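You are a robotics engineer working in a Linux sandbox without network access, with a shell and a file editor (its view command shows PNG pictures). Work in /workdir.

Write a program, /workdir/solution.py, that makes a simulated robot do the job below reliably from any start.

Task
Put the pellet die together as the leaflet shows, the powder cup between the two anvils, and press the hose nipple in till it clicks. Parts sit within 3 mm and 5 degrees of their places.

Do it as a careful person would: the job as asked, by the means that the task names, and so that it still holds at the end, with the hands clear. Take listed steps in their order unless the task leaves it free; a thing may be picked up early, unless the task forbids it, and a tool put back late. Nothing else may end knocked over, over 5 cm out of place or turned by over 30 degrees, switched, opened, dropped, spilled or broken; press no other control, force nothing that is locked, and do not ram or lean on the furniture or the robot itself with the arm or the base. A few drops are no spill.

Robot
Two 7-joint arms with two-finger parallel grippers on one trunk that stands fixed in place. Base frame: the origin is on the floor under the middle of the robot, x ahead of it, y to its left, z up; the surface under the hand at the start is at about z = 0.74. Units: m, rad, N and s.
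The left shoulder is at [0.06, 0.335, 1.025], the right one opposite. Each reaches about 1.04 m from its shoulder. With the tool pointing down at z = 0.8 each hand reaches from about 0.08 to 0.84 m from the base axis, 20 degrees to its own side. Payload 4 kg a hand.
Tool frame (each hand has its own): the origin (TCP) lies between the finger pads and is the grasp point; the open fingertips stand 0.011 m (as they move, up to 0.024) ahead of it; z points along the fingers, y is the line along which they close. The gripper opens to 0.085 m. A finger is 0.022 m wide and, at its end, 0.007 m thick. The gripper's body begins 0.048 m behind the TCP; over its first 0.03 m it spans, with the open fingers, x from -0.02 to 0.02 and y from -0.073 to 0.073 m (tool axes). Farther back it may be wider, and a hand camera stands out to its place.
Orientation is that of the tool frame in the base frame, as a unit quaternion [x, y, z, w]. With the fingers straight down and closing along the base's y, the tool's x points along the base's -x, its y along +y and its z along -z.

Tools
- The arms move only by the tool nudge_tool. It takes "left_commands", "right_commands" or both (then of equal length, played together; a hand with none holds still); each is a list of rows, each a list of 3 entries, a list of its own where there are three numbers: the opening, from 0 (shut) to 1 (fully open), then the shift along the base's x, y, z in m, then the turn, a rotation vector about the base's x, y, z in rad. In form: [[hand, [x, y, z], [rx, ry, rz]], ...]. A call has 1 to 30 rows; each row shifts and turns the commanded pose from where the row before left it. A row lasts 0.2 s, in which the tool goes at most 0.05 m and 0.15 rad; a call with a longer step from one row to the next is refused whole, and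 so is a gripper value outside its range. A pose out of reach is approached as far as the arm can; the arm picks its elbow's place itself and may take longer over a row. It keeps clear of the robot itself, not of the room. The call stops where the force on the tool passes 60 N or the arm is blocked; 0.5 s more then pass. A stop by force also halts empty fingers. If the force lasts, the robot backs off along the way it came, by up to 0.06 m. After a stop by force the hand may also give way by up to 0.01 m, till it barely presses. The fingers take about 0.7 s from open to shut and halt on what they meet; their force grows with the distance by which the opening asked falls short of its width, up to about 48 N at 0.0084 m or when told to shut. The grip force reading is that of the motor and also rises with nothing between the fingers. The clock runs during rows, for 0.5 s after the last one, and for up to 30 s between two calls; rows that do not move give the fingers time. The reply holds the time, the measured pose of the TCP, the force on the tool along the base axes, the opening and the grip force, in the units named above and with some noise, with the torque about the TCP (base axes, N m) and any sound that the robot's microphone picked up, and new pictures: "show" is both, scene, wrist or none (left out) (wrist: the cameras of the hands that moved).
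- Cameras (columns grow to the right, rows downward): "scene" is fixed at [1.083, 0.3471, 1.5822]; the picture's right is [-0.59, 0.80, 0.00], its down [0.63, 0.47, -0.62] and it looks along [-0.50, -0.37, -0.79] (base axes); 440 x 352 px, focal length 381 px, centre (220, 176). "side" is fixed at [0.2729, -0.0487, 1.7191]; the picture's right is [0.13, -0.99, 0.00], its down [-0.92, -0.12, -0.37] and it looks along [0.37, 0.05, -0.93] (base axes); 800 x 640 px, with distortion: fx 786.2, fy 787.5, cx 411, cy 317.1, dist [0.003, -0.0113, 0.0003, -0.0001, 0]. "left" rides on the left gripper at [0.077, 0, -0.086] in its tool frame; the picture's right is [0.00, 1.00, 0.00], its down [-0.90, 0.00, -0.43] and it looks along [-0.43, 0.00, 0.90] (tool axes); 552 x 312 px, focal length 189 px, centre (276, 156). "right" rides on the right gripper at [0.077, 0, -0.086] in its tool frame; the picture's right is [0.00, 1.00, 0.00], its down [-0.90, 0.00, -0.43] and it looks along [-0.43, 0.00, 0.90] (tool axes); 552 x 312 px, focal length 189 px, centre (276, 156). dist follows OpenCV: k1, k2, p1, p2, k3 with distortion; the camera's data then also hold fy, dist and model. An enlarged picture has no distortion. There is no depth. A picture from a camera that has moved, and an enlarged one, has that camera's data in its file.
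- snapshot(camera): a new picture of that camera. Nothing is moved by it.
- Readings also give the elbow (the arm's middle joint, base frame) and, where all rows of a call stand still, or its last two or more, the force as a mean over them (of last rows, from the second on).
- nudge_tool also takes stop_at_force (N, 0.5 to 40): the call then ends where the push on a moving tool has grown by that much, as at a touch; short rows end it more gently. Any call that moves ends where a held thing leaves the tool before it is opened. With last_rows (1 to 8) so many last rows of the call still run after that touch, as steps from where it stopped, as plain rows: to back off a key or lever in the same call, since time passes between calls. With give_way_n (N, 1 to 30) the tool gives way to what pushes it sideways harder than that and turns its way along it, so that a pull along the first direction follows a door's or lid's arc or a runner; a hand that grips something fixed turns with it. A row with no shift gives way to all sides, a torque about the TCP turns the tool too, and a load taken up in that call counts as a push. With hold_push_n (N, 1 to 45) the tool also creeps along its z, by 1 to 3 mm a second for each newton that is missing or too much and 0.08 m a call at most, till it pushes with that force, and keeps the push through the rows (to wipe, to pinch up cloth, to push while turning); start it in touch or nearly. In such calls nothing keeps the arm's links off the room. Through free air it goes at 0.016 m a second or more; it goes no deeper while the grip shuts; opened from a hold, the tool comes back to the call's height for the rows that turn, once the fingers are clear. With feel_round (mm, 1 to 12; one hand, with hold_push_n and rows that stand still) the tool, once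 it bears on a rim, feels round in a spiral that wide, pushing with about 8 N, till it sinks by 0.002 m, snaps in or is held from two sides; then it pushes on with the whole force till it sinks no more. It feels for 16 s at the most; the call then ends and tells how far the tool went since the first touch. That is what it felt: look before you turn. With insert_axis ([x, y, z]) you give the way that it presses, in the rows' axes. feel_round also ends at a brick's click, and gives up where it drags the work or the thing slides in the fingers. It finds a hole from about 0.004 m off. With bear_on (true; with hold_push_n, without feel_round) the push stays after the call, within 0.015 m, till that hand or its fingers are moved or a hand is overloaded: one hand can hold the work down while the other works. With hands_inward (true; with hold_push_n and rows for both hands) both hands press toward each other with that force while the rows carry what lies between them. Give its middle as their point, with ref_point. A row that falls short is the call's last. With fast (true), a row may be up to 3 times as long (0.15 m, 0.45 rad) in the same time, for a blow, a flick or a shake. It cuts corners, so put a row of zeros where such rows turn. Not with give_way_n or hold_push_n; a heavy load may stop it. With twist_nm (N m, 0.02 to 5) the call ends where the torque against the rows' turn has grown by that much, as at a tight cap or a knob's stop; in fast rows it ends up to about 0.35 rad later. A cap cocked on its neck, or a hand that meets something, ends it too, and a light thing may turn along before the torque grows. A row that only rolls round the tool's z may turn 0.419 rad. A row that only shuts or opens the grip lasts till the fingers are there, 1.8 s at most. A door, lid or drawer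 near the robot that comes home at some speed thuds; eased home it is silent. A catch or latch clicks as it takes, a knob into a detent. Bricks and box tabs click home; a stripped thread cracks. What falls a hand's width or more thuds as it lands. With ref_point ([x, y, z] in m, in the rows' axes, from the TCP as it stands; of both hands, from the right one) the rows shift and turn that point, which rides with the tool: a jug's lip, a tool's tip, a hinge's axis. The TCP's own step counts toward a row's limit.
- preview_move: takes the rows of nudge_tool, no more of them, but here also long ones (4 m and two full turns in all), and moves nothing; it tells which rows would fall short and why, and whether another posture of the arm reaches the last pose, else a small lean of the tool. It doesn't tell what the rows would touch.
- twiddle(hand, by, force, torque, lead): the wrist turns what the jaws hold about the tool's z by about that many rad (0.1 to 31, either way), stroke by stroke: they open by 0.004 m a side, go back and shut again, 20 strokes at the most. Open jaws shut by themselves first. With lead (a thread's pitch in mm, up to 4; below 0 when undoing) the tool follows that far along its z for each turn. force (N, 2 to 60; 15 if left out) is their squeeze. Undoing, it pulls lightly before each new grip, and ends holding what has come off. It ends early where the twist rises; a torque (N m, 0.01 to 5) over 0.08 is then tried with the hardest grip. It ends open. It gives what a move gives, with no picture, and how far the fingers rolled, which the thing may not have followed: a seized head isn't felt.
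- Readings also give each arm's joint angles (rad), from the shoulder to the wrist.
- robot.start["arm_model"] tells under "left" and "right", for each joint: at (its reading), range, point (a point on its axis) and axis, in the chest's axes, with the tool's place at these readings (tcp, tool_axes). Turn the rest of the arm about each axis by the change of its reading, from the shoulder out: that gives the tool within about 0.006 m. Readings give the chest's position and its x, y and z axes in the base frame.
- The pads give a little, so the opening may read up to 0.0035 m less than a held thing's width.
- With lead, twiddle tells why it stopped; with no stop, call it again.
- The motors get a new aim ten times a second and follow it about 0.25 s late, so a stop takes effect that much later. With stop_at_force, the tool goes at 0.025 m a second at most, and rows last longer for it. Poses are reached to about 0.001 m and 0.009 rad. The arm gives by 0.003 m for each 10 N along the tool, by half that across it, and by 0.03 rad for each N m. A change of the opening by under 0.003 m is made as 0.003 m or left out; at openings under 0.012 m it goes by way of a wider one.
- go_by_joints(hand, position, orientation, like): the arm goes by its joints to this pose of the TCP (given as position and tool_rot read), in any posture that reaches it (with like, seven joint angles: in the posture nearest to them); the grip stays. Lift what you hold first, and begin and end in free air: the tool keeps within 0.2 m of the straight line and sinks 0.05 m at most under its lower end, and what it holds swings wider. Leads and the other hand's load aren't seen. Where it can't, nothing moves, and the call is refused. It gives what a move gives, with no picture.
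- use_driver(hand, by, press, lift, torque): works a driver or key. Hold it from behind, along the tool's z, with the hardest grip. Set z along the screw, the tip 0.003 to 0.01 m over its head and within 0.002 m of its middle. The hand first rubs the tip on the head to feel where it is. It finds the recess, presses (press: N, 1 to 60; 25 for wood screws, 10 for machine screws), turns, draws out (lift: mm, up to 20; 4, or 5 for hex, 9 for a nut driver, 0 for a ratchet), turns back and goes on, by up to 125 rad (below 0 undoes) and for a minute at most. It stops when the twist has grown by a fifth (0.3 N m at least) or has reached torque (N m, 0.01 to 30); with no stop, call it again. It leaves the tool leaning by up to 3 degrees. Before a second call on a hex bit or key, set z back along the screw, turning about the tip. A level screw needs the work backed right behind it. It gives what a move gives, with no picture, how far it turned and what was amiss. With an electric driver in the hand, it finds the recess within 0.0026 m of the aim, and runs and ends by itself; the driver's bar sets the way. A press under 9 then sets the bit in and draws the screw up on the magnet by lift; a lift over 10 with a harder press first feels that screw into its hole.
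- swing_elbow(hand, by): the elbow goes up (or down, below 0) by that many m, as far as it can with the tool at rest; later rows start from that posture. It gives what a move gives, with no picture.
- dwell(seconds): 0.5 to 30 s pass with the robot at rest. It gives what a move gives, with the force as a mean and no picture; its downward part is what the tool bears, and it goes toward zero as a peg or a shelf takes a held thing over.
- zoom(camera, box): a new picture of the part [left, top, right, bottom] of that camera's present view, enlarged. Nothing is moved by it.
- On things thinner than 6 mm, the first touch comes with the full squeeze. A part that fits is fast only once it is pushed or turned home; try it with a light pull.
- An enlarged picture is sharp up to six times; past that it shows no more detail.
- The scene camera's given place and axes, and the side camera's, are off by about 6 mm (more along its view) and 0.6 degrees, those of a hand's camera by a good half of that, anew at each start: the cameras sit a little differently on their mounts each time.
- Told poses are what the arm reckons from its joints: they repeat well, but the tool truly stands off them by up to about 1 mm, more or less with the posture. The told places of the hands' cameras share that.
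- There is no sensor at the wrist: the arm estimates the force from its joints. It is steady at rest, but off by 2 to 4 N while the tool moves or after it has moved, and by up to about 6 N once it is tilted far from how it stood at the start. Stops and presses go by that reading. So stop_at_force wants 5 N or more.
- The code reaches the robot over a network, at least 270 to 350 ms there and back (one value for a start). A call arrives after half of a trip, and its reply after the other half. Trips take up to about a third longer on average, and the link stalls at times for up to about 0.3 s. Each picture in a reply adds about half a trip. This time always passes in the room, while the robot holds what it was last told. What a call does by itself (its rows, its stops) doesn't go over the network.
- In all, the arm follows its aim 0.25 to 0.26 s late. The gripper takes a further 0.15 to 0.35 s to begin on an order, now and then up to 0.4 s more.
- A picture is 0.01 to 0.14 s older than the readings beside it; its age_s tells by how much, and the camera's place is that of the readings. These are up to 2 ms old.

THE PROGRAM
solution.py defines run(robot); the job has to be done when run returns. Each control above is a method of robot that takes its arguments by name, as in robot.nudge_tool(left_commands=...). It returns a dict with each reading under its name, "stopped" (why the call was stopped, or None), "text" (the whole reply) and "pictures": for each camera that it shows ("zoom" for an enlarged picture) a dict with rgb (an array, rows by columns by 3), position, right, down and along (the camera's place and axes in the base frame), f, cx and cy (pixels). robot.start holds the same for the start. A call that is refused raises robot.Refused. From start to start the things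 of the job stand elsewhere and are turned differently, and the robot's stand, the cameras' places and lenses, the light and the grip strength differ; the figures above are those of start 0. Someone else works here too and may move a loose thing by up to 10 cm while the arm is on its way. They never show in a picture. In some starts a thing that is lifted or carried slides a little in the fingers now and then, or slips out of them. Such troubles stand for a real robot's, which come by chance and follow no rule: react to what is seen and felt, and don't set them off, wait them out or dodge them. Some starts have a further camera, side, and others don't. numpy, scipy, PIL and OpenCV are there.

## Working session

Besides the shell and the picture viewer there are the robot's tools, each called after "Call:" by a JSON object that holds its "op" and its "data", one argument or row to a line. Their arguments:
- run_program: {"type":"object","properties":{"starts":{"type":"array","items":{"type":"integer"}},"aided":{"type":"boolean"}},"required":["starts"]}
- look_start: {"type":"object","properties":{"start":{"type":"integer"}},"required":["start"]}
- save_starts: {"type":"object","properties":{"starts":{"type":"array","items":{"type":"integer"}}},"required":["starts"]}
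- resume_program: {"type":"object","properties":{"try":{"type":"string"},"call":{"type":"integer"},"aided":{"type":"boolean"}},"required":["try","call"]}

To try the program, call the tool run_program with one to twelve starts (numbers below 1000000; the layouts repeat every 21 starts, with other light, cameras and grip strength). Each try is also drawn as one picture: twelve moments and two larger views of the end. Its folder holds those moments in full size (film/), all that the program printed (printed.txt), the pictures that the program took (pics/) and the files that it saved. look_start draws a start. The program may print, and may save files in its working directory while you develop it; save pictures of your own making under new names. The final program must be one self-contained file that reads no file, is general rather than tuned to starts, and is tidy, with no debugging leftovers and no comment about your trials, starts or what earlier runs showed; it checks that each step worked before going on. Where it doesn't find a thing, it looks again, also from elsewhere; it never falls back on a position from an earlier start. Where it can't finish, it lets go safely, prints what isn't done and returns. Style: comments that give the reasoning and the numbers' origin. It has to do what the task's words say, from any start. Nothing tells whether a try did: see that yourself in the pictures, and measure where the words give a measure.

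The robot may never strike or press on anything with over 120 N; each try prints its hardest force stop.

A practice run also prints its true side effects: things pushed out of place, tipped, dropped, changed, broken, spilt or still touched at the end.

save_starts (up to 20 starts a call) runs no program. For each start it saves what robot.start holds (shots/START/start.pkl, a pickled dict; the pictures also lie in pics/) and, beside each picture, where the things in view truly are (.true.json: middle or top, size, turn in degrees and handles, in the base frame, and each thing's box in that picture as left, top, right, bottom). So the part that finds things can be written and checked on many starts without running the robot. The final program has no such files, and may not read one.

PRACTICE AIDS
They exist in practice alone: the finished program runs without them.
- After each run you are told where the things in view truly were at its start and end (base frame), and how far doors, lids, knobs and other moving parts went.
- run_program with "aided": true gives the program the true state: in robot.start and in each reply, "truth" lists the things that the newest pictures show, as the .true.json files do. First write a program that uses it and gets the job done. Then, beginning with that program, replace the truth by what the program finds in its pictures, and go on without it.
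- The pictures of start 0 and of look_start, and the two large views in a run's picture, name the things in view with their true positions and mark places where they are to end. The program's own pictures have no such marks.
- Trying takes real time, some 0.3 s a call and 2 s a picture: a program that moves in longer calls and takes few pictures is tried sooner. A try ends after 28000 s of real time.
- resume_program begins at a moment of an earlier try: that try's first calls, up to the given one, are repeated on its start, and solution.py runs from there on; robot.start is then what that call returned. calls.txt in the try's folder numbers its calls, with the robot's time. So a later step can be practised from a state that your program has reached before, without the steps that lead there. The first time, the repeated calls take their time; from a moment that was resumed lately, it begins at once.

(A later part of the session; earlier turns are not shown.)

```bash
cd /workdir && ls && cat main.py
```

```text
aid.py
cal.pkl
dev.py
ev.py
ld.py
lg
lib0.py
lst.py
lst2.py
main.py
main_old.py
mont.py
pics
runs
shots
show.py
solution.py
start0
t1.py
t2.py
t3.py
t4.py
t5.py
t6.py
v
vis.py
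import re
from dataclasses import dataclass, field, replace

import cv2
import numpy as np
from scipy.spatial.transform import Rotation

UP = np.array([0.0, 0.0, 1.0])
STILL = [0.0, 0.0, 0.0]
TABLE = 0.74
BOARD = 0.006
FULL_OPENING = 0.085


@dataclass(frozen=True)
class Kind:
    name: str
    radius: float
    height: float
    rings: tuple
    colour: str
    face: float
    depth: float = 0.0
    squeeze: float = 0.0


BOSS = Kind("die base", 0.016, 0.036, ((0.01455, 0), (0.016, 0.0015)), "grey", 0.008)
PORT = Kind("hose port", 0.01, 0.022, ((0.01, 0), (0.00525, 0)), "blue", 0.0078)
NIPPLE = Kind("hose nipple", 0.008, 0.041, ((0.008, 0.015), (0.00355, 0), (0.00195, 0)), "brass", 0.0055, 0.026, 0.016)
SEAL = Kind("base seal", 0.026, 0.005, ((0.026, 0), (0.0174, 0), (0.0164, 0.001)), "grey", 0.0215, 0.0048, 0.007)
SLEEVE = Kind("die sleeve", 0.026, 0.058, ((0.026, 0), (0.01785, 0), (0.01625, 0.0016)), "grey", 0.022, 0.025, 0.012)
ANVIL = Kind("die anvil", 0.016, 0.014, ((0.016, 0.001), (0.015, 0)), "grey", 0.008, 0.0072, 0.006)
CUP = Kind("powder cup", 0.016, 0.012, ((0.016, 0), (0.0151, 0)), "red", 0.008, 0.0064, 0.0035)
PLUNGER = Kind("die plunger", 0.016, 0.05, ((0.016, 0.0012), (0.0148, 0)), "grey", 0.008, 0.025, 0.012)
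COLLAR = Kind("sealing collar", 0.023, 0.01, ((0.023, 0), (0.01735, 0), (0.0163, 0.001)), "red", 0.02, 0.0075, 0.005)


@dataclass(frozen=True)
class Place:
    kind: Kind
    level: float
    guide: "Place" = None


ON_BOSS, ON_PORT = Place(BOSS, 0.014), Place(PORT, 0.0)
NIPPLE_STEP = Place(NIPPLE, 0.031, ON_PORT)
SLEEVE_STEP = Place(SLEEVE, 0.063, ON_BOSS)
PLUNGER_STEP = Place(PLUNGER, 0.104, SLEEVE_STEP)
STEPS = [NIPPLE_STEP, Place(SEAL, 0.005, ON_BOSS), SLEEVE_STEP,
         Place(ANVIL, 0.028, SLEEVE_STEP), Place(CUP, 0.040, SLEEVE_STEP), Place(ANVIL, 0.054, SLEEVE_STEP),
         PLUNGER_STEP, Place(COLLAR, 0.073, PLUNGER_STEP)]
PORT_OFFSET = 0.051


@dataclass(eq=False)
class Thing:
    kind: Kind
    top: np.ndarray
    axis: np.ndarray
    support: float = 0.0
    squash: np.ndarray = field(default_factory=lambda: np.zeros(3))

    @property
    def foot(self):
        return self.top - self.axis * self.kind.height

    @property
    def lean(self):
        return np.degrees(np.arccos(min(self.axis[2], 1.0)))

    def raised(self, height):
        return replace(self, top=self.top + height * UP)


@dataclass(frozen=True)
class Pose:
    position: np.ndarray
    rotation: Rotation

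    def apply(self, points):
        return self.position + self.rotation.apply(points)

    def inverse(self):
        back = self.rotation.inv()
        return Pose(-back.apply(self.position), back)

    def carry(self, thing):
        turn = self.rotation.apply
        return replace(thing, top=self.apply(thing.top), axis=turn(thing.axis), squash=turn(thing.squash))

    def shifted(self, shift):
        return Pose(self.position + shift, self.rotation)

    def toward(self, other, share):
        turn = (other.rotation * self.rotation.inv()).as_rotvec()
        return Pose(self.position + share * (other.position - self.position),
                    Rotation.from_rotvec(share * turn) * self.rotation)

    @property
    def forward(self):
        return unit(self.rotation.apply([1.0, 0, 0]) * [1, 1, 0])


class Trouble(Exception):
    pass


def unit(vector):
    vector = np.asarray(vector, float)
    return vector / np.linalg.norm(vector, axis=-1, keepdims=True)


def apart(a, b):
    return np.linalg.norm(a[..., :2] - b[..., :2], axis=-1)


def swing(a, b):
    cross = np.cross(a, b)
    sine = np.linalg.norm(cross)
    return Rotation.from_rotvec(cross * np.arctan2(sine, a @ b) / max(sine, 1e-12))


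def attitude(heading, tilt):
    return Rotation.from_euler("ZYX", [heading, -tilt, np.pi])


def fingertip(opening):
    return 0.011 + np.sqrt(0.0575 ** 2 - (opening / 2 - 0.0057) ** 2) - 0.044


def circle(count):
    angle = np.arange(count) * 2 * np.pi / count
    return np.stack([np.cos(angle), np.sin(angle), 0 * angle], 1)


# ---------------------------------------------------------------- pictures

REACH = (4, 3, 3, 2, 2)
PITCH = np.radians(25.48)
MOUNT = Pose(np.array([0.0768, 0, -0.0862]), Rotation.from_matrix(
    np.array([[0, 1, 0], [-np.cos(PITCH), 0, -np.sin(PITCH)], [-np.sin(PITCH), 0, np.cos(PITCH)]]).T))


class View:
    def __init__(self, picture, mount, opening):
        told = Rotation.from_matrix(np.array([picture["right"], picture["down"], picture["along"]]).T)
        rotation = told * MOUNT.rotation.inv()
        self.tool = Pose(picture["position"] - rotation.apply(MOUNT.position), rotation)
        self.set_mount(mount)
        self.opening = opening
        self.f = picture["f"]
        self.centre = np.array([picture["cx"], picture["cy"]]) - 0.5
        self.image = cv2.GaussianBlur(picture["rgb"].astype(np.float32), (0, 0), 0.8)
        self.size = np.array(self.image.shape[1::-1])

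    def set_mount(self, mount):
        self.position = self.tool.apply(mount.position)
        self.axes = (self.tool.rotation * mount.rotation).as_matrix()

    def project(self, points):
        local = (points - self.position) @ self.axes
        return local[..., :2] / np.maximum(local[..., 2:], 1e-3) * self.f + self.centre

    def pixel(self, point):
        return (point - self.position) @ self.axes[:, 2] / self.f

    def sample(self, pixels):
        grid = pixels.reshape(-1, pixels.shape[-2], 2).astype(np.float32)
        colours = cv2.remap(self.image, grid, None, cv2.INTER_LINEAR, borderMode=cv2.BORDER_REPLICATE)
        return colours.reshape(pixels.shape[:-1] + (3,))

    def sees(self, points):
        pixels = self.project(points)
        seen = np.all((pixels > 2) & (pixels < self.size - 3), axis=-1)
        turn = self.tool.rotation.as_matrix()
        eye = (self.position - self.tool.position) @ turn
        ray = (points - self.position) @ turn + 1e-9
        half, tip = self.opening / 2, fingertip(self.opening)
        boxes = [([-0.04, -0.075, -0.15], [0.022, 0.075, -0.048])]
        for side in (-1, 1):
            boxes.append(([-0.012, side * (half - 0.001), -0.05], [0.012, side * (half + 0.009), tip + 0.001]))
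            boxes.append(([-0.015, side * (half + 0.002), -0.05], [0.015, side * (half + 0.025), tip - 0.02]))
        for corner, opposite in boxes:
            a, b = (corner - eye) / ray, (opposite - eye) / ray
            enter, leave = np.minimum(a, b).max(-1), np.maximum(a, b).min(-1)
            seen &= ~((enter < leave) & (enter < 1) & (leave > 0))
        return seen

    def outline(self, points, tangents):
        pixels = self.project(points)
        along = unit(self.project(points + 1e-4 * tangents) - pixels)
        return pixels, along[:, ::-1] * [1, -1]

    def edges(self, pixels, normals, reach):
        steps = np.arange(-reach - 1, reach + 1.01, 0.5)
        colours = self.sample(pixels[:, None] + steps[:, None] * normals[:, None])
        slope = np.linalg.norm(colours[:, 2:] - colours[:, :-2], axis=2)
        before, middle, after = slope[:, :-2], slope[:, 1:-1], slope[:, 2:]
        steps = steps[2:-2]
        peak = (middle >= before) & (middle >= after)
        best = np.argmax(peak * np.sqrt(middle) * np.exp(-(steps / reach) ** 2), axis=1)
        a, b, c = (part[np.arange(len(best)), best] for part in (before, middle, after))
        vertex = np.clip(0.25 * (a - c) / np.minimum(a - 2 * b + c, -1e-3), -0.25, 0.25)
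        return steps[best] + vertex, b * peak.any(1)


def fit_outline(view, outline, start, spread, expected=None):
    x, spread = np.array(start, float), np.array(spread)
    expected = start if expected is None else expected
    for reach in REACH:
        pixels, normals = outline(x)
        offset, strength = view.edges(pixels, normals, reach)
        jacobian = np.stack([((outline(x + d)[0] - pixels) * normals).sum(1) / 1e-5
                             for d in np.eye(len(x)) * 1e-5], 1)
        step = np.zeros(len(x))
        for _ in range(5):
            weight = np.minimum(strength / 10, 1) / (1 + ((offset - jacobian @ step) * 5 / reach) ** 2)
            step = np.linalg.solve(jacobian.T @ (jacobian * weight[:, None]) + np.diag(spread ** -2),
                                   jacobian.T @ (weight * offset) + (expected - x) / spread ** 2)
        x += step
    return x, (np.abs(offset - jacobian @ step) < 0.8) & (strength > 3)


def fit_mount(view):
    share = np.linspace(0, 1, 24)[:, None]
    points, tangents = [], []
    for y in (-view.opening / 2, view.opening / 2):
        for a, b in np.array([[[-0.006, y, 0.011], [0.005, y, 0.011]], [[-0.011, y, 0.006], [-0.011, y, -0.016]]]):
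            points.append(a + share * (b - a))
            tangents.append(0 * share + unit(b - a))
    points, tangents = np.vstack(points), np.vstack(tangents)
    shifts = np.mgrid[-10:11, -10:11, -13:14].reshape(3, -1).T * 1e-3
    outward = np.sign(points[:, 1:2]) * [0, 0.0008, 0]
    turn = view.tool.rotation.as_matrix().T
    gap, pad = (view.sample(view.project(view.tool.position + (points + side * outward - shifts[:, None]) @ turn))
                for side in (-1, 1))
    start = np.r_[shifts[(gap - pad).mean((1, 2)).argmax()], STILL]

    def mount(x):
        return Pose(MOUNT.position + x[:3], Rotation.from_rotvec(x[3:]) * MOUNT.rotation)

    def outline(x):
        view.set_mount(mount(x))
        return view.outline(view.tool.apply(points), view.tool.rotation.apply(tangents))

    x, on_edge = fit_outline(view, outline, start, [0.004] * 6, np.zeros(6))
    return mount(x), on_edge.mean()


def ring_points(thing, count):
    out = swing(UP, thing.axis).apply(circle(count))
    along = np.cross(thing.axis, out)
    shape = np.eye(3) - np.outer(thing.squash, thing.squash) / max(np.linalg.norm(thing.squash), 1e-9)
    points = np.vstack([thing.top - depth * thing.axis + radius * out @ shape for radius, depth in thing.kind.rings])
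    return points, np.tile(along @ shape, (len(thing.kind.rings), 1))


def rough_fits(view, guess, sideways, deep):
    points, tangents = ring_points(guess, 40)
    seen = view.sees(points)
    if seen.mean() < 0.3:
        return []
    pixels, normals = view.outline(points[seen], tangents[seen])
    middle, size = view.project(guess.top), view.pixel(guess.top)
    distance = np.linalg.norm(guess.top - view.position)
    stride = max(0.0004 / size, 1.0)
    steps = np.arange(-round(sideways / size / stride), round(sideways / size / stride) + 1) * stride
    shifts = np.stack(np.meshgrid(steps, steps), -1).reshape(-1, 1, 2)
    trials = []
    for further in np.arange(-round(deep / 0.002), round(deep / 0.002) + 1) * 0.002:
        moved = middle + (pixels - middle) * distance / (distance + further) + shifts
        across = view.sample(moved + 0.8 * stride * normals) - view.sample(moved - 0.8 * stride * normals)
        score = ((across ** 2).sum(2) ** 0.25).mean(1)
        ray = guess.top + view.axes[:, :2] @ shifts[score.argmax(), 0] * size - view.position
        trials.append((score.max(), replace(guess, top=view.position + ray * (1 + further / distance))))
    return [thing for _, thing in sorted(trials, key=lambda trial: -trial[0])]


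def fine_fit(view, start, lean):
    frame = swing(UP, start.axis)
    seen = view.sees(ring_points(start, 96)[0])
    if seen.mean() < 0.3:
        return replace(start, support=0.0)

    def thing(x):
        return replace(start, top=x[:3], axis=frame.apply(unit([x[3], x[4], 1])))

    def outline(x):
        return view.outline(*(part[seen] for part in ring_points(thing(x), 96)))

    x, on_edge = fit_outline(view, outline, np.r_[start.top, 0, 0], [0.005] * 3 + [lean] * 2)
    return replace(thing(x), support=on_edge.mean())


def colour_fits(view, thing):
    kind = thing.kind
    face = thing.top - kind.rings[0][1] * thing.axis + kind.face * swing(UP, thing.axis).apply(circle(24))
    red, green, blue = colour = np.median(view.sample(view.project(face)[None])[0], axis=0)
    shares = {"red": red - green, "brass": green - blue, "blue": blue - red, "grey": 0.18 * (colour.max() + 30)}
    return max(shares, key=shares.get) == kind.colour


def measure(view, guess, sideways=0.005, deep=0.01, lean=0.1):
    fits = [fine_fit(view, start, lean) for start in [guess] + rough_fits(view, guess, sideways, deep)[:6]]
    if lean > 0.05 and max(fit.support for fit in fits) < 0.75:
        for slope in np.vstack([0.13 * circle(6), 0.26 * circle(10)]):
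            leaning = replace(guess, axis=swing(UP, guess.axis).apply(unit(UP + slope)))
            fits += [fine_fit(view, start, lean) for start in rough_fits(view, leaning, sideways, deep)[:1]]
    best = max(fits, key=lambda fit: fit.support)
    return best if best.support > 0.55 else None


def candidates(view, kind, level):
    depth = kind.rings[0][1]
    x, y = np.mgrid[-0.12:0.45:0.001, -0.35:0.35:0.001]
    plane = np.dstack([x + view.position[0], y + view.position[1], np.full_like(x, level - depth)])
    along_x, along_y = np.gradient(view.sample(view.project(plane)), axis=(0, 1))
    grain = ((along_x + 1j * along_y) ** 2).sum(2)
    grain /= np.abs(grain) + 4
    u, v = np.mgrid[-30:31, -30:31]
    pattern = sum(np.exp(2j * np.arctan2(v, u) - (np.hypot(u, v) - 1000 * radius) ** 2)
                  for radius, below in kind.rings if abs(below - depth) < 0.003)
    pattern /= np.abs(pattern).sum()
    score = cv2.filter2D(grain.real, -1, pattern.real) + cv2.filter2D(grain.imag, -1, pattern.imag)
    peaks = (score == cv2.dilate(score, np.ones((15, 15)))) & (score > 0.45)
    things = [Thing(kind, point + depth * UP, UP) for point in plane[peaks][np.argsort(-score[peaks])]]
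    return [thing for thing in things if view.sees(thing.top[None])[0] and colour_fits(view, thing)]


# ---------------------------------------------------------------- hands

def hand_points(opening):
    tip, half = fingertip(opening), opening / 2
    points = []
    for back, thick, wide in ((0, 0.007, 0.011), (0.012, 0.008, 0.011), (0.022, 0.013, 0.012), (0.035, 0.018, 0.014),
                              (0.05, 0.03, 0.019), (0.07, 0.036, 0.02), (0.09, 0.036, 0.02)):
        points += [[x, side * (half + y), tip - back] for side in (-1, 1)
                   for x in (-wide, 0, wide) for y in (0, thick / 2, thick)]
    points += [MOUNT.position + [x, y, 0.012] for x in (-0.02, 0.02) for y in (-0.02, 0.02)]
    return np.array(points)


class Hand:
    def __init__(self, robot, side, sounds):
        self.robot, self.side, self.sounds = robot, side, sounds
        self.sign = 1 if side == "left" else -1
        self.model = robot.start["arm_model"][side]
        self.shoulder = (np.array(robot.start["chest position"])
                         + np.array(self.model["point"][1]) @ np.array(robot.start["chest axes"]))
        self.mount = MOUNT
< truncated lines 378-435 >
...6, 156]) / times
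        middle = np.clip(middle, half, [552, 312] - half)
        box = np.clip(np.r_[middle - half, middle + half], 0, [552, 312, 552, 312])
        picture = self.robot.zoom(camera=self.side, box=box.tolist())["pictures"]["zoom"]
        return View(picture, self.mount, self.opening)

    def look(self, thing, margin=0.01):
        local = self.mount.inverse().apply(self.pose.inverse().apply(thing.top - 0.5 * thing.kind.rings[0][1] * UP))
        f = self.robot.start["pictures"][self.side]["f"]
        times = np.clip(156 * local[2] / f / (thing.kind.radius + margin), 1, 6)
        return self.zoom(np.array([276, 156]) + f * local[:2] / local[2], times)

    def measure(self, guess, **ranges):
        return measure(self.look(guess), guess, **ranges)

    def calibrate(self):
        self.mount, support = fit_mount(self.zoom([276, 212], 2.5))
        return support > 0.7

    def check_hold(self):
        kind = self.held.kind
        if kind is SEAL:
            self.held.squash = np.array([0, 1 - self.opening / (2 * kind.radius), 0])
        view = self.look(self.pose.carry(self.held))
        seen = measure(view, view.tool.carry(self.held), lean=0.02 if kind is SEAL else 0.1)
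        if not (seen if kind is SEAL else self.opening > 2 * kind.radius - 0.0016):
            self.held = None
            raise Trouble(f"the {kind.name} has left the fingers")
        if seen:
            self.held = view.tool.inverse().carry(seen)

    def let_go(self):
        self.grip(2 * self.held.kind.radius + 0.008)
        self.held = None

    def outline(self):
        points = hand_points(min(self.opening, self.asked))
        if self.held:
            rim = swing(UP, self.held.axis).apply(circle(8)) * self.held.kind.radius
            points = np.vstack([points, self.held.foot + rim])
        return points


def grasp_pose(thing, heading, tilt):
    kind, frame = thing.kind, swing(UP, thing.axis)
    rotation = frame * attitude(heading, tilt)
    corner = thing.top - frame.apply([0.005 * np.cos(heading), 0.005 * np.sin(heading), kind.depth])
    return Pose(corner - rotation.apply([-0.011, 0, fingertip(2 * kind.radius)]), rotation)


def best_heading(hand, thing, tilt, others, room):
    bearing = np.arctan2(*(thing.top - hand.shoulder)[1::-1])
    points = hand_points(2 * thing.kind.radius + room)
    options = []
    for off in np.radians(np.arange(-70, 71, 7)):
        pose = grasp_pose(thing, bearing + off, tilt)
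        placed = pose.apply(points)
        clear = min([np.maximum(apart(placed, other.top) - other.kind.radius, placed[:, 2] - other.top[2]).min()
                     for other in others], default=1)
        stretch = max(hand.stretch(pose), hand.stretch(pose.shifted((0.88 - pose.position[2]) * UP)))
        cost = off ** 2 + 2 * (max(0.008 - clear, 0) / 0.004) ** 2 + (max(stretch - 0.70, 0) / 0.01) ** 2
        options.append((cost, bearing + off))
    return min(options)


# ---------------------------------------------------------------- the job

STATIONS = [(0.51, 0.25), (0.51, -0.2), (0.56, 0.08), (0.40, -0.25), (0.40, 0.25), (0.58, -0.36), (0.58, 0.42),
            (0.33, -0.1)]


class Job:
    def __init__(self, robot):
        self.sounds = []
        self.hands = [Hand(robot, "left", self.sounds), Hand(robot, "right", self.sounds)]
        self.hand = self.hands[0]
        self.loose = []
        self.done = []
        self.centre = self.port = None

    def seat(self, place):
        return Thing(place.kind, (self.port if place.kind in (PORT, NIPPLE) else self.centre) + place.level * UP, UP)

    @property
    def clicked(self):
        return [sound for sound in self.sounds if sound in ("snap", "click", "pop")][-1:] in (["snap"], ["click"])

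    # ---- getting about

    def headroom(self, pose):
        tallest = max([TABLE + BOARD + SLEEVE.height] + [self.seat(step).top[2] for step in self.done if self.centre is not None])
        return max(tallest + 0.014 - pose.apply(self.hand.outline())[:, 2].min(), 0.0)

    def travel(self, goal):
        start = self.hand.aim
        height = max(pose.position[2] + self.headroom(pose) for pose in (start, goal))
        way = [pose.shifted((height - pose.position[2]) * UP) for pose in (start, goal)] + [goal]
        if not self.headroom(start):
            way = way[1:]
        if not self.hand.move(*way) and not (apart(self.hand.pose.position, goal.position) < 0.01 and self.hand.move(goal)):
            raise Trouble(f"the {self.hand.side} hand was held up on its way")

    def park(self):
        rest = Pose(np.array([0.48, 0.33 * self.hand.sign, 0.98]), attitude(0, np.radians(25)))
        if apart(self.hand.pose.position, rest.position) > 0.02:
            self.travel(rest)

    def use(self, hand):
        if hand is not self.hand:
            self.park()
            self.hand = hand

    def look_over(self, thing):
        hand = self.hand
        rotation = attitude(hand.heading, hand.tilt)
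        pose = Pose(thing.top + 0.15 * UP - rotation.apply(hand.mount.position), rotation)
        if hand.held:
            gap = (thing.top - pose.apply(hand.held.foot)) @ pose.forward - thing.kind.radius - hand.held.kind.radius
            pose = pose.shifted(min(gap - 0.008, 0) * pose.forward)
        pose = pose.shifted(max(thing.top[2] + 0.014 - pose.apply(hand.outline())[:, 2].min(), 0) * UP)
        self.travel(pose.shifted(self.headroom(pose) * UP))

    # ---- finding things

    def view_from(self, x, y):
        if not self.hand.held:
            self.use(self.hands[y < 0])
            self.hand.asked = FULL_OPENING
        self.travel(Pose(np.array([x, y, 1.06]), attitude(0, np.radians(31))))
        return self.hand.zoom([276, 101], 1.53)

    def search(self, view, kind, lowest, highest, known=()):
        tries = 0
        for guess in candidates(view, kind, min(lowest + 0.012, (lowest + highest) / 2)):
            ray = unit(guess.top - view.position)
            if any(np.linalg.norm(np.cross(other.top - view.position, ray)) < other.kind.radius for other in known):
                continue
            if abs(guess.top[1] - view.position[1]) > 0.3 or (tries := tries + 1) > 6:
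                continue
            seen = self.hand.measure(guess, deep=0.018)
            if seen and seen.support > 0.65 and lowest < seen.top[2] < highest:
                yield seen

    def spot_die(self, view):
        beside = NIPPLE_STEP if self.done else ON_PORT
        middle = next((step for step in (PLUNGER_STEP, SLEEVE_STEP) if step in self.done), ON_BOSS)

        def search(place):
            level = TABLE + PORT.height + place.level
            return self.search(view, place.kind, level - 0.008, level + 0.008)

        for port in search(beside):
            for centre in search(middle):
                if abs(apart(port.top, centre.top) - PORT_OFFSET) < 0.005:
                    self.port, self.centre = (np.r_[thing.top[:2], TABLE + PORT.height] for thing in (port, centre))
                    return True
        return False

    def find_die(self):
        for x, y in [(0.51, 0.1 * self.hand.sign), (0.44, 0.02 * self.hand.sign), (0.57, 0.18 * self.hand.sign)]:
            if self.spot_die(self.view_from(x, y)):
                return
        raise Trouble("the die base is not to be seen")

    def survey(self, needed):
        wanted = [step.kind for step in STEPS if step not in self.done]

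        def missing(kind):
            return wanted.count(kind) - sum(thing.kind is kind for thing in self.loose)

        self.loose = []
        for number, station in enumerate(STATIONS):
            if number >= 2 and not missing(needed):
                break
            view = self.view_from(*station)
            if self.centre is None and not self.spot_die(view):
                self.find_die()
                view = self.view_from(*station)
            for kind in (SLEEVE, SEAL, COLLAR, CUP, NIPPLE, PLUNGER, ANVIL):
                if missing(kind):
                    known = self.loose + [self.seat(place) for place in [ON_BOSS] + self.done]
                    lowest = TABLE + kind.height - 0.006
                    for thing in self.search(view, kind, lowest, lowest + 0.034, known):
                        self.loose.append(thing)
                        if not missing(kind):
                            break
        if missing(needed):
            raise Trouble(f"the {needed.name} is not to be seen")

    # ---- the steps

    def beside_seat(self, step):
        return self.loose + ([self.seat(NIPPLE_STEP)] if self.done else [self.seat(ON_BOSS)])

    def release_seat(self, step):
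        seat = self.seat(step)
        mouth = self.seat(step.guide).top[2]
        if step.kind in (ANVIL, CUP):
            return seat.raised(mouth + step.kind.depth - seat.top[2])
        if step.kind is SEAL:
            return seat.raised(mouth + 0.004 - seat.top[2])
        return seat

    def plan(self, thing, step):
        others = [other for other in self.loose if other is not thing]
        others += [self.seat(place) for place in [ON_BOSS] + self.done]
        along = unit(self.port - self.centre)
        plate = replace(PORT, radius=0.05)
        others += [Thing(plate, self.centre + reach * along, UP) for reach in (-0.02, 0.01, 0.04)]
        options = []
        for hand in self.hands:
            for tilt in np.radians(np.arange(16, 45, 4)):
                pick, heading = best_heading(hand, thing, tilt, others, 0.012)
                place, _ = best_heading(hand, self.release_seat(step), tilt, self.beside_seat(step), 0.008)
                options.append((pick + place + 6 * tilt, hand, heading, tilt))
        _, hand, heading, tilt = min(options, key=lambda option: option[0])
        self.use(hand)
        hand.heading, hand.tilt = heading, tilt

    def pick(self, step):
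        kind = step.kind
        if not any(thing.kind is kind for thing in self.loose):
            self.survey(kind)
        thing = next(thing for thing in self.loose if thing.kind is kind)
        self.plan(thing, step)
        hand = self.hand
        hand.asked = 2 * kind.radius + 0.012
        loose, self.loose = self.loose, []
        loose.remove(thing)

        def aim_at(guess):
            seen = hand.measure(guess, sideways=0.006, deep=0.012)
            if not seen:
                raise Trouble(f"the {kind.name} is no longer where it was")
            seen.axis = seen.axis if seen.lean > 3 else UP
            return seen, grasp_pose(seen, hand.heading, hand.tilt)

        self.look_over(thing)
        thing, grasp = aim_at(thing)
        self.travel(grasp.shifted((kind.depth + 0.008) * thing.axis))
        thing, grasp = aim_at(thing)
        if hand.lower(grasp, force=8) > kind.depth / 2:
            raise Trouble(f"the fingers met something beside the {kind.name}")
        hand.grip(max(2 * kind.radius - kind.squeeze, 0))
        hand.held, hand.origin = hand.pose.inverse().carry(thing), hand.pose
        hand.move(hand.aim.shifted(0.022 * UP), stride=0.008)
        hand.check_hold()
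        self.loose = loose

    def placing_pose(self, seat):
        hand = self.hand
        rotation = attitude(hand.heading, hand.tilt)
        rotation = swing(rotation.apply(hand.held.axis), UP) * rotation
        return Pose(seat.top - rotation.apply(hand.held.top), rotation)

    def face_die(self, step):
        hand = self.hand
        _, hand.heading = best_heading(hand, self.release_seat(step), hand.tilt, self.beside_seat(step), 0.008)

    def insert(self, step):
        hand, kind = self.hand, step.kind
        guide = self.seat(step.guide)
        self.face_die(step)
        self.look_over(guide)
        hand.check_hold()
        seen = hand.measure(guide, sideways=0.006, deep=0.006, lean=0.01)
        if not seen:
            self.find_die()
            raise Trouble("the die base has been moved")
        self.centre, self.port = self.centre + seen.top - guide.top, self.port + seen.top - guide.top
        seat = self.release_seat(step)
        entry = seen.top[2] - seat.foot[2]
        above = seat.raised(entry + 0.004)
        self.travel(self.placing_pose(above))
        hand.check_hold()
        hand.settle(self.placing_pose(above))
        self.peek()

        def short():
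            hand.check_hold()
            return hand.pose.carry(hand.held).top[2] - seat.top[2] > min(0.38 * entry, 0.004)

        if kind is SEAL:
            hand.lower(self.placing_pose(seat))
        else:
            hand.lower(self.placing_pose(seat.raised(-0.006)))
            if short():
                hand.push(8, feel_round=3)
                if short():
                    raise Trouble(f"the {kind.name} does not go in")
        self.peek()
        hand.let_go()
        self.peek()
        hand.move(hand.aim.shifted((entry + 0.025) * UP), stride=0.01)

    def press(self, point, opening, forces):
        hand = self.hand
        hand.asked = opening
        rotation = attitude(hand.heading, hand.tilt)
        pose = Pose(point - rotation.apply([0, 0, fingertip(opening)]), rotation)
        self.travel(pose.shifted(0.008 * UP))
        hand.settle(pose.shifted(0.008 * UP))
        hand.lower(pose.shifted(-0.005 * UP), force=6)
        for force in forces:
            if not self.clicked:
                hand.push(force, give_way_n=3)
        hand.move(hand.aim.shifted(0.06 * UP), stride=0.01)
        hand.asked = 0.05

    def confirm(self, step):
        hand, kind, seat = self.hand, step.kind, self.seat(step)
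        for _ in range(3):
            self.look_over(seat.raised(max(step.guide.level - step.level, 0)))
            seen = hand.measure(seat, deep=0.006)
            self.peek()
            if not seen:
                return False
            if kind is NIPPLE and not self.clicked:
                self.press(seen.top, 0, (18, 24, 30, 36, 42))
            else:
                return np.linalg.norm(seen.top - seat.top) < 0.003 and seen.lean < 4
        return False

    def fit(self, step):
        fetched = False
        for _ in range(5):
            try:
                if not fetched:
                    self.pick(step)
                    fetched = True
                if self.hand.held:
                    self.insert(step)
                if not self.confirm(step):
                    print("NOT CONFIRMED", step.kind.name)
                self.done.append(step)
                return
            except Trouble as trouble:
                print(f"Trying again: {trouble}.")
        raise Trouble(f"the {step.kind.name} could not be fitted")

    def peek(self):
        pass

    def run(self):
        for hand, (x, y) in zip(self.hands, STATIONS):
            hand.roll_over()
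            hand.move(Pose(np.array([x, y, 1.06]), attitude(0, np.radians(31))))
            if not hand.calibrate():
                print("NOT CALIBRATED")
        for step in STEPS:
            self.fit(step)
        self.park()


def run(robot):
    Job(robot).run()
```

```bash
cd /workdir && cat dev.py && cat lg && cat show.py && cat ev.py && cat ld.py
```

```text
# ======== DEV ========
import pickle, builtins, traceback
np.set_printoptions(precision=4,suppress=True,linewidth=200)
_LOG=[]; _TXT=open('log.txt','w'); _T={}; _N=[0]
def dprint(*a): builtins.print(*a,file=_TXT,flush=True)
_print=print
def print(*a):
    dprint('>>',*a)
    if not QUIET: _print(*a)
QUIET=False
class Proxy:
    def __init__(s,r): s._r=r; s.start=r.start; s.Refused=r.Refused; s.note(r.start)
    def note(s,r):
        if r.get('truth'):
            d={}
            for t in r['truth']: d.setdefault(t['name'],[]).append(t)
            for k,l in d.items():
                if len(l)>=len(_T.get(k,[])): _T[k]=l
            _T['last']=r['truth']
    def __getattr__(s,n):
        def f(**k):
            _N[0]+=1
            r=getattr(s._r,n)(**k); s.note(r)
            if n not in('zoom','snapshot'):
                ex=[l for l in r['text'].split('\n') if not any(l.startswith(a) for a in ('clock','left_','right_','chest')) and 'joints allow' not in l]
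                side='left' if 'left_commands' in k or k.get('hand')=='left' else 'right'
                rows=k.get(side+'_commands',[[0]])
                dprint(f"  #{_N[0]} t{r.get('clock')} {n[:5]} {side[0]} n{len(rows)} ask{rows[-1][0]*85:.1f}",{a:b for a,b in k.items() if 'commands' not in a} or '',r.get(side+'_position'),'F',r.get(side+'_contact_force'),'o',r.get(side+'_opening'),'g',r.get(side+'_grip_force'),' | '.join(ex)[:330])
            else:
                s.pic=list(r['pictures'].values())[0]
            return r
        return f
_vinit=View.__init__
def _vi(s,picture,mount,opening):
    _vinit(s,picture,mount,opening); s.args=(picture,(mount.position,mount.rotation.as_quat()),opening); s.call=_N[0]; s.truth=_T.get('last')
View.__init__=_vi
_measure=measure; _fit=fit_rings; _B=[None]
def fit_rings(*a):
    r=_fit(*a)
    if _B[0] is None or r.support>_B[0].support: _B[0]=r
    return r
def measure(view,guess,**k):
    _B[0]=None
    res=_measure(view,guess,**k); r=res or _B[0]
    tr=[t for t in (view.truth or []) if guess.kind.name in t['name']]
    e=''
    if tr:
        t=min(tr,key=lambda t:np.linalg.norm(np.array(t['centre'])-r.top)); c=np.array(t['centre'])
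        e=f"err {((r.top-r.axis*guess.kind.height/2-c)*1e3).round(1)} tt {t['tilt']}"
    import sys
    who=sys._getframe(1).f_code.co_name
    if who=='measure': who=sys._getframe(2).f_code.co_name
    dprint(f"  #{view.call} MEAS {who} {guess.kind.name.split()[-1]} {'ok' if res else 'NO'} sup {r.support:.2f} top {r.top} d {((r.top-guess.top)*1e3).round(1)} lean {r.lean:.1f}",e)
    _LOG.append(dict(tag='meas',who=who,ok=bool(res),call=view.call,args=view.args,kind=guess.kind.name,guess=(guess.top.copy(),guess.axis.copy(),guess.squash.copy()),k=k,res=(r.top.copy(),r.axis.copy(),r.support),truth=view.truth))
    return res
_cand=candidates
def candidates(view,kind,level):
    if not any(e['tag']=='wide' and e['call']==view.call for e in _LOG): _LOG.append(dict(tag='wide',call=view.call,args=view.args,truth=view.truth))
    return _cand(view,kind,level)
_plan=Job.plan
def _pl(s,thing,step):
    _plan(s,thing,step); dprint('PLAN',step.kind.name,s.hand.side,np.degrees([s.hand.heading,s.hand.tilt]).round())
Job.plan=_pl
def _peek(s):
    dprint('  PEEK',_N[0],[(t['name'].split()[-1],t['centre'],t['tilt']) for t in _T.get('last',[]) if apart(np.array(t['centre']),s.centre)<.07 and t['name'].endswith(STEPS[len(s.done)].kind.name)])
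Job.peek=_peek
_run=run
def run(robot):
    P=Proxy(robot)
    try: _run(P)
    except Exception:
        dprint(traceback.format_exc()); _print(traceback.format_exc()[-150:])
    pickle.dump(_LOG,open('log.pkl','wb'))
#!/bin/bash
# lg run [from [to]]
sed 's/; the commanded pose now.*//; s/the force on the tool changed by as much as was asked/FORCE/; s/stride//; s/nudge //; s/stop_at_force/saf/; s/, / /g' $(ls -d runs/$1* | head -1)/log.txt | cut -c1-260 | sed -n "${2:-1},${3:-\$}p"
import sys
from ld import *
import main
from main import *
KIND={k.name:k for k in (BOSS,PORT,NIPPLE,SEAL,SLEEVE,ANVIL,CUP,PLUNGER,COLLAR)}
def mkview(e):
    p,(mp,mq),o=e['args']; return View(p,Pose(mp,Rotation.from_quat(mq)),o)
def draw(e,th=None,dots=True):
    v=mkview(e); im=e['args'][0]['rgb'].copy()
    im=np.clip(255*(im/255.)**0.7,0,255).astype(np.uint8)
    if 'res' in e and dots:
        th=th or Thing(KIND[e['kind']],e['res'][0],e['res'][1],0,e['guess'][2])
        pts=ring_points(th,32)[0]
        for p,s in zip(v.project(pts),v.sees(pts)):
            if s: cv2.circle(im,(int(round(p[0])),int(round(p[1]))),1,(0,255,0),-1)
    cv2.putText(im,f"{e['call']} {e.get('who','')} {e['res'][2] if 'res' in e else 0:.2f}",(4,16),0,.55,(255,0,255),2)
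    return im
def load(r): return pickle.load(open(sorted(glob.glob(f'runs/{r}*/log.pkl'))[0],'rb'))
if __name__=='__main__':
    ims=[]
    for a in sys.argv[1:]:
        r,c=a.split(':'); L=load(r); cs=[int(x) for x in c.split(',')]
        ims+=[draw(e) for e in L if e['call'] in cs and 'args' in e]
    mont(ims,3,'v/a.png',0.9)
import sys,time,collections
from show import *
from multiprocessing import Pool
def one(e):
    v=mkview(e); K=KIND[e['kind']]; g=e['guess']
    tr=[t for t in (e['truth'] or []) if K.name in t['name']]
    if not tr: return None
    t=min(tr,key=lambda t:np.linalg.norm(np.array(t['centre'])-g[0])); c=np.array(t['centre'])
    if np.linalg.norm(g[0]-g[1]*K.height/2-c)>0.012: return None
    t0=time.time()
    r=measure(v,Thing(K,g[0],g[1],0,g[2] if len(g)>2 else np.zeros(3)),**e['k'])
    if r is None: return (e['run'],e['call'],e.get('who',''),K.name,np.full(6,np.nan))
    return (e['run'],e['call'],e.get('who',''),K.name,np.r_[(r.top-r.axis*K.height/2-c)*1e3,r.lean-t['tilt'],r.support,time.time()-t0])
def evaluate(pats,show=True):
    E=[]
    for p in pats:
        for f in sorted(glob.glob(f'runs/{p}*/log.pkl')):
            E+=[dict(e,run=f.split('/')[1]) for e in pickle.load(open(f,'rb')) if e['tag']=='meas']
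    with Pool() as P: R=[r for r in P.map(one,E) if r]
    G=collections.defaultdict(list)
    for r in R: G[(r[3].split()[-1],r[2])].append(r[4])
    np.set_printoptions(precision=2)
    for k in sorted(G):
        a=np.array(G[k]); print(f"{k[0]:8}{k[1]:11}{len(a):4} miss {np.isnan(a[:,0]).sum()} mean",np.nanmean(a[:,:5],0),'sd',np.nanstd(a[:,:4],0),'minsup %.2f t %.2f'%(np.nanmin(a[:,4]),np.nanmean(a[:,5])))
    if show:
        for r in R:
            if r[2]!='search' and not (np.abs(r[4][:4]).max()<2): print(r[:4],r[4])
if __name__=='__main__': evaluate(sys.argv[1:])
import pickle,glob,numpy as np
from PIL import Image
np.set_printoptions(precision=4,suppress=True,linewidth=200)
def logs(pat='runs/006_*'):
    for f in sorted(glob.glob(pat+'/log.pkl')):
        yield f.split('/')[1],pickle.load(open(f,'rb'))
def mont(ims,cols,out='v/a.png',sc=1):
    ims=[Image.fromarray(np.ascontiguousarray(i)) for i in ims]
    if sc!=1: ims=[i.resize((int(i.width*sc),int(i.height*sc)),Image.LANCZOS) for i in ims]
    w=max(i.width for i in ims);h=max(i.height for i in ims)
    M=Image.new('RGB',(w*cols,h*((len(ims)+cols-1)//cols)))
    for k,i in enumerate(ims): M.paste(i,((k%cols)*w,(k//cols)*h))
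    M.save(out)
```

```bash
cd /workdir && sed -n 368,440p main.py; cat start0/pics/000_side.json | head -40; ls runs | tail -20; nproc
```

```text
    def move(self, *poses, stride=0.03, **options):
        steps, last = [], self.aim
        for pose in poses:
            shift = pose.position - last.position
            turn = (pose.rotation * last.rotation.inv()).as_rotvec()
            count = int(max(np.linalg.norm(shift) / stride, np.linalg.norm(turn) / 0.13)) + 1
            steps += [(shift / count, turn / count)] * count
            last = pose
        stopped = any(self.send(steps[first:first + 30], **options) for first in range(0, len(steps), 30))
        miss = np.linalg.norm(self.pose.position - last.position)
        arrived = not stopped and miss < 0.003
        self.aim = last.toward(self.pose, 0.4) if arrived else self.pose
        return arrived

    def settle(self, pose):
        for _ in range(3):
            if apart(self.pose.position, pose.position) > 0.0004:
                self.move(pose)

    def lower(self, pose, force=7):
        self.move(pose, stride=0.003, stop_at_force=force)
        return self.pose.position[2] - pose.position[2]

    def push(self, force, **options):
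        self.send([(STILL, STILL)] * 10, hold_push_n=force, insert_axis=[0, 0, -1], **options)
        self.aim = self.pose

    def grip(self, opening):
        self.asked = opening
        self.send([(STILL, STILL)])

    def roll_over(self):
        sense = np.dot(self.model["axis"][6], self.model["tool_axes"][2]) * self.model["at"][6]
        self.send([(STILL, self.pose.rotation.apply([0, 0, -np.sign(sense) * np.pi / 8]))] * 8)
        self.aim = self.pose

    def stretch(self, pose):
        return np.linalg.norm(pose.apply([0, 0, -0.3095]) - self.shoulder)

    def zoom(self, middle, times):
        half = np.array([276, 156]) / times
        middle = np.clip(middle, half, [552, 312] - half)
        box = np.clip(np.r_[middle - half, middle + half], 0, [552, 312, 552, 312])
        picture = self.robot.zoom(camera=self.side, box=box.tolist())["pictures"]["zoom"]
        return View(picture, self.mount, self.opening)

    def look(self, thing, margin=0.01):
        local = self.mount.inverse().apply(self.pose.inverse().apply(thing.top - 0.5 * thing.kind.rings[0][1] * UP))
        f = self.robot.start["pictures"][self.side]["f"]
        times = np.clip(156 * local[2] / f / (thing.kind.radius + margin), 1, 6)
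        return self.zoom(np.array([276, 156]) + f * local[:2] / local[2], times)

    def measure(self, guess, **ranges):
        return measure(self.look(guess), guess, **ranges)

    def calibrate(self):
        self.mount, support = fit_mount(self.zoom([276, 212], 2.5))
        return support > 0.7

    def check_hold(self):
        kind = self.held.kind
        if kind is SEAL:
            self.held.squash = np.array([0, 1 - self.opening / (2 * kind.radius), 0])
        view = self.look(self.pose.carry(self.held))
        seen = measure(view, view.tool.carry(self.held), lean=0.02 if kind is SEAL else 0.1)
        if not (seen if kind is SEAL else self.opening > 2 * kind.radius - 0.0016):
            self.held = None
            raise Trouble(f"the {kind.name} has left the fingers")
        if seen:
            self.held = view.tool.inverse().carry(seen)

    def let_go(self):
        self.grip(2 * self.held.kind.radius + 0.008)
{"position": [0.2729, -0.0487, 1.7191], "right": [0.1264, -0.992, 0.0], "down": [-0.92, -0.1172, -0.3741], "along": [0.3711, 0.0473, -0.9274], "f": 786.2, "cx": 411.0, "cy": 317.1, "fy": 787.5, "dist": [0.003, -0.0113, 0.0003, -0.0001, 0], "model": "radial", "age_s": 0.103}006_start50
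006_start51
006_start52
007_start4
008_start4
009_start4
010_start4
011_start4
012_start4
013_start4
014_start4
014_start43
014_start47
015_start4
015_start43
015_start47
016_start4
016_start43
016_start47
017_start43
2
```

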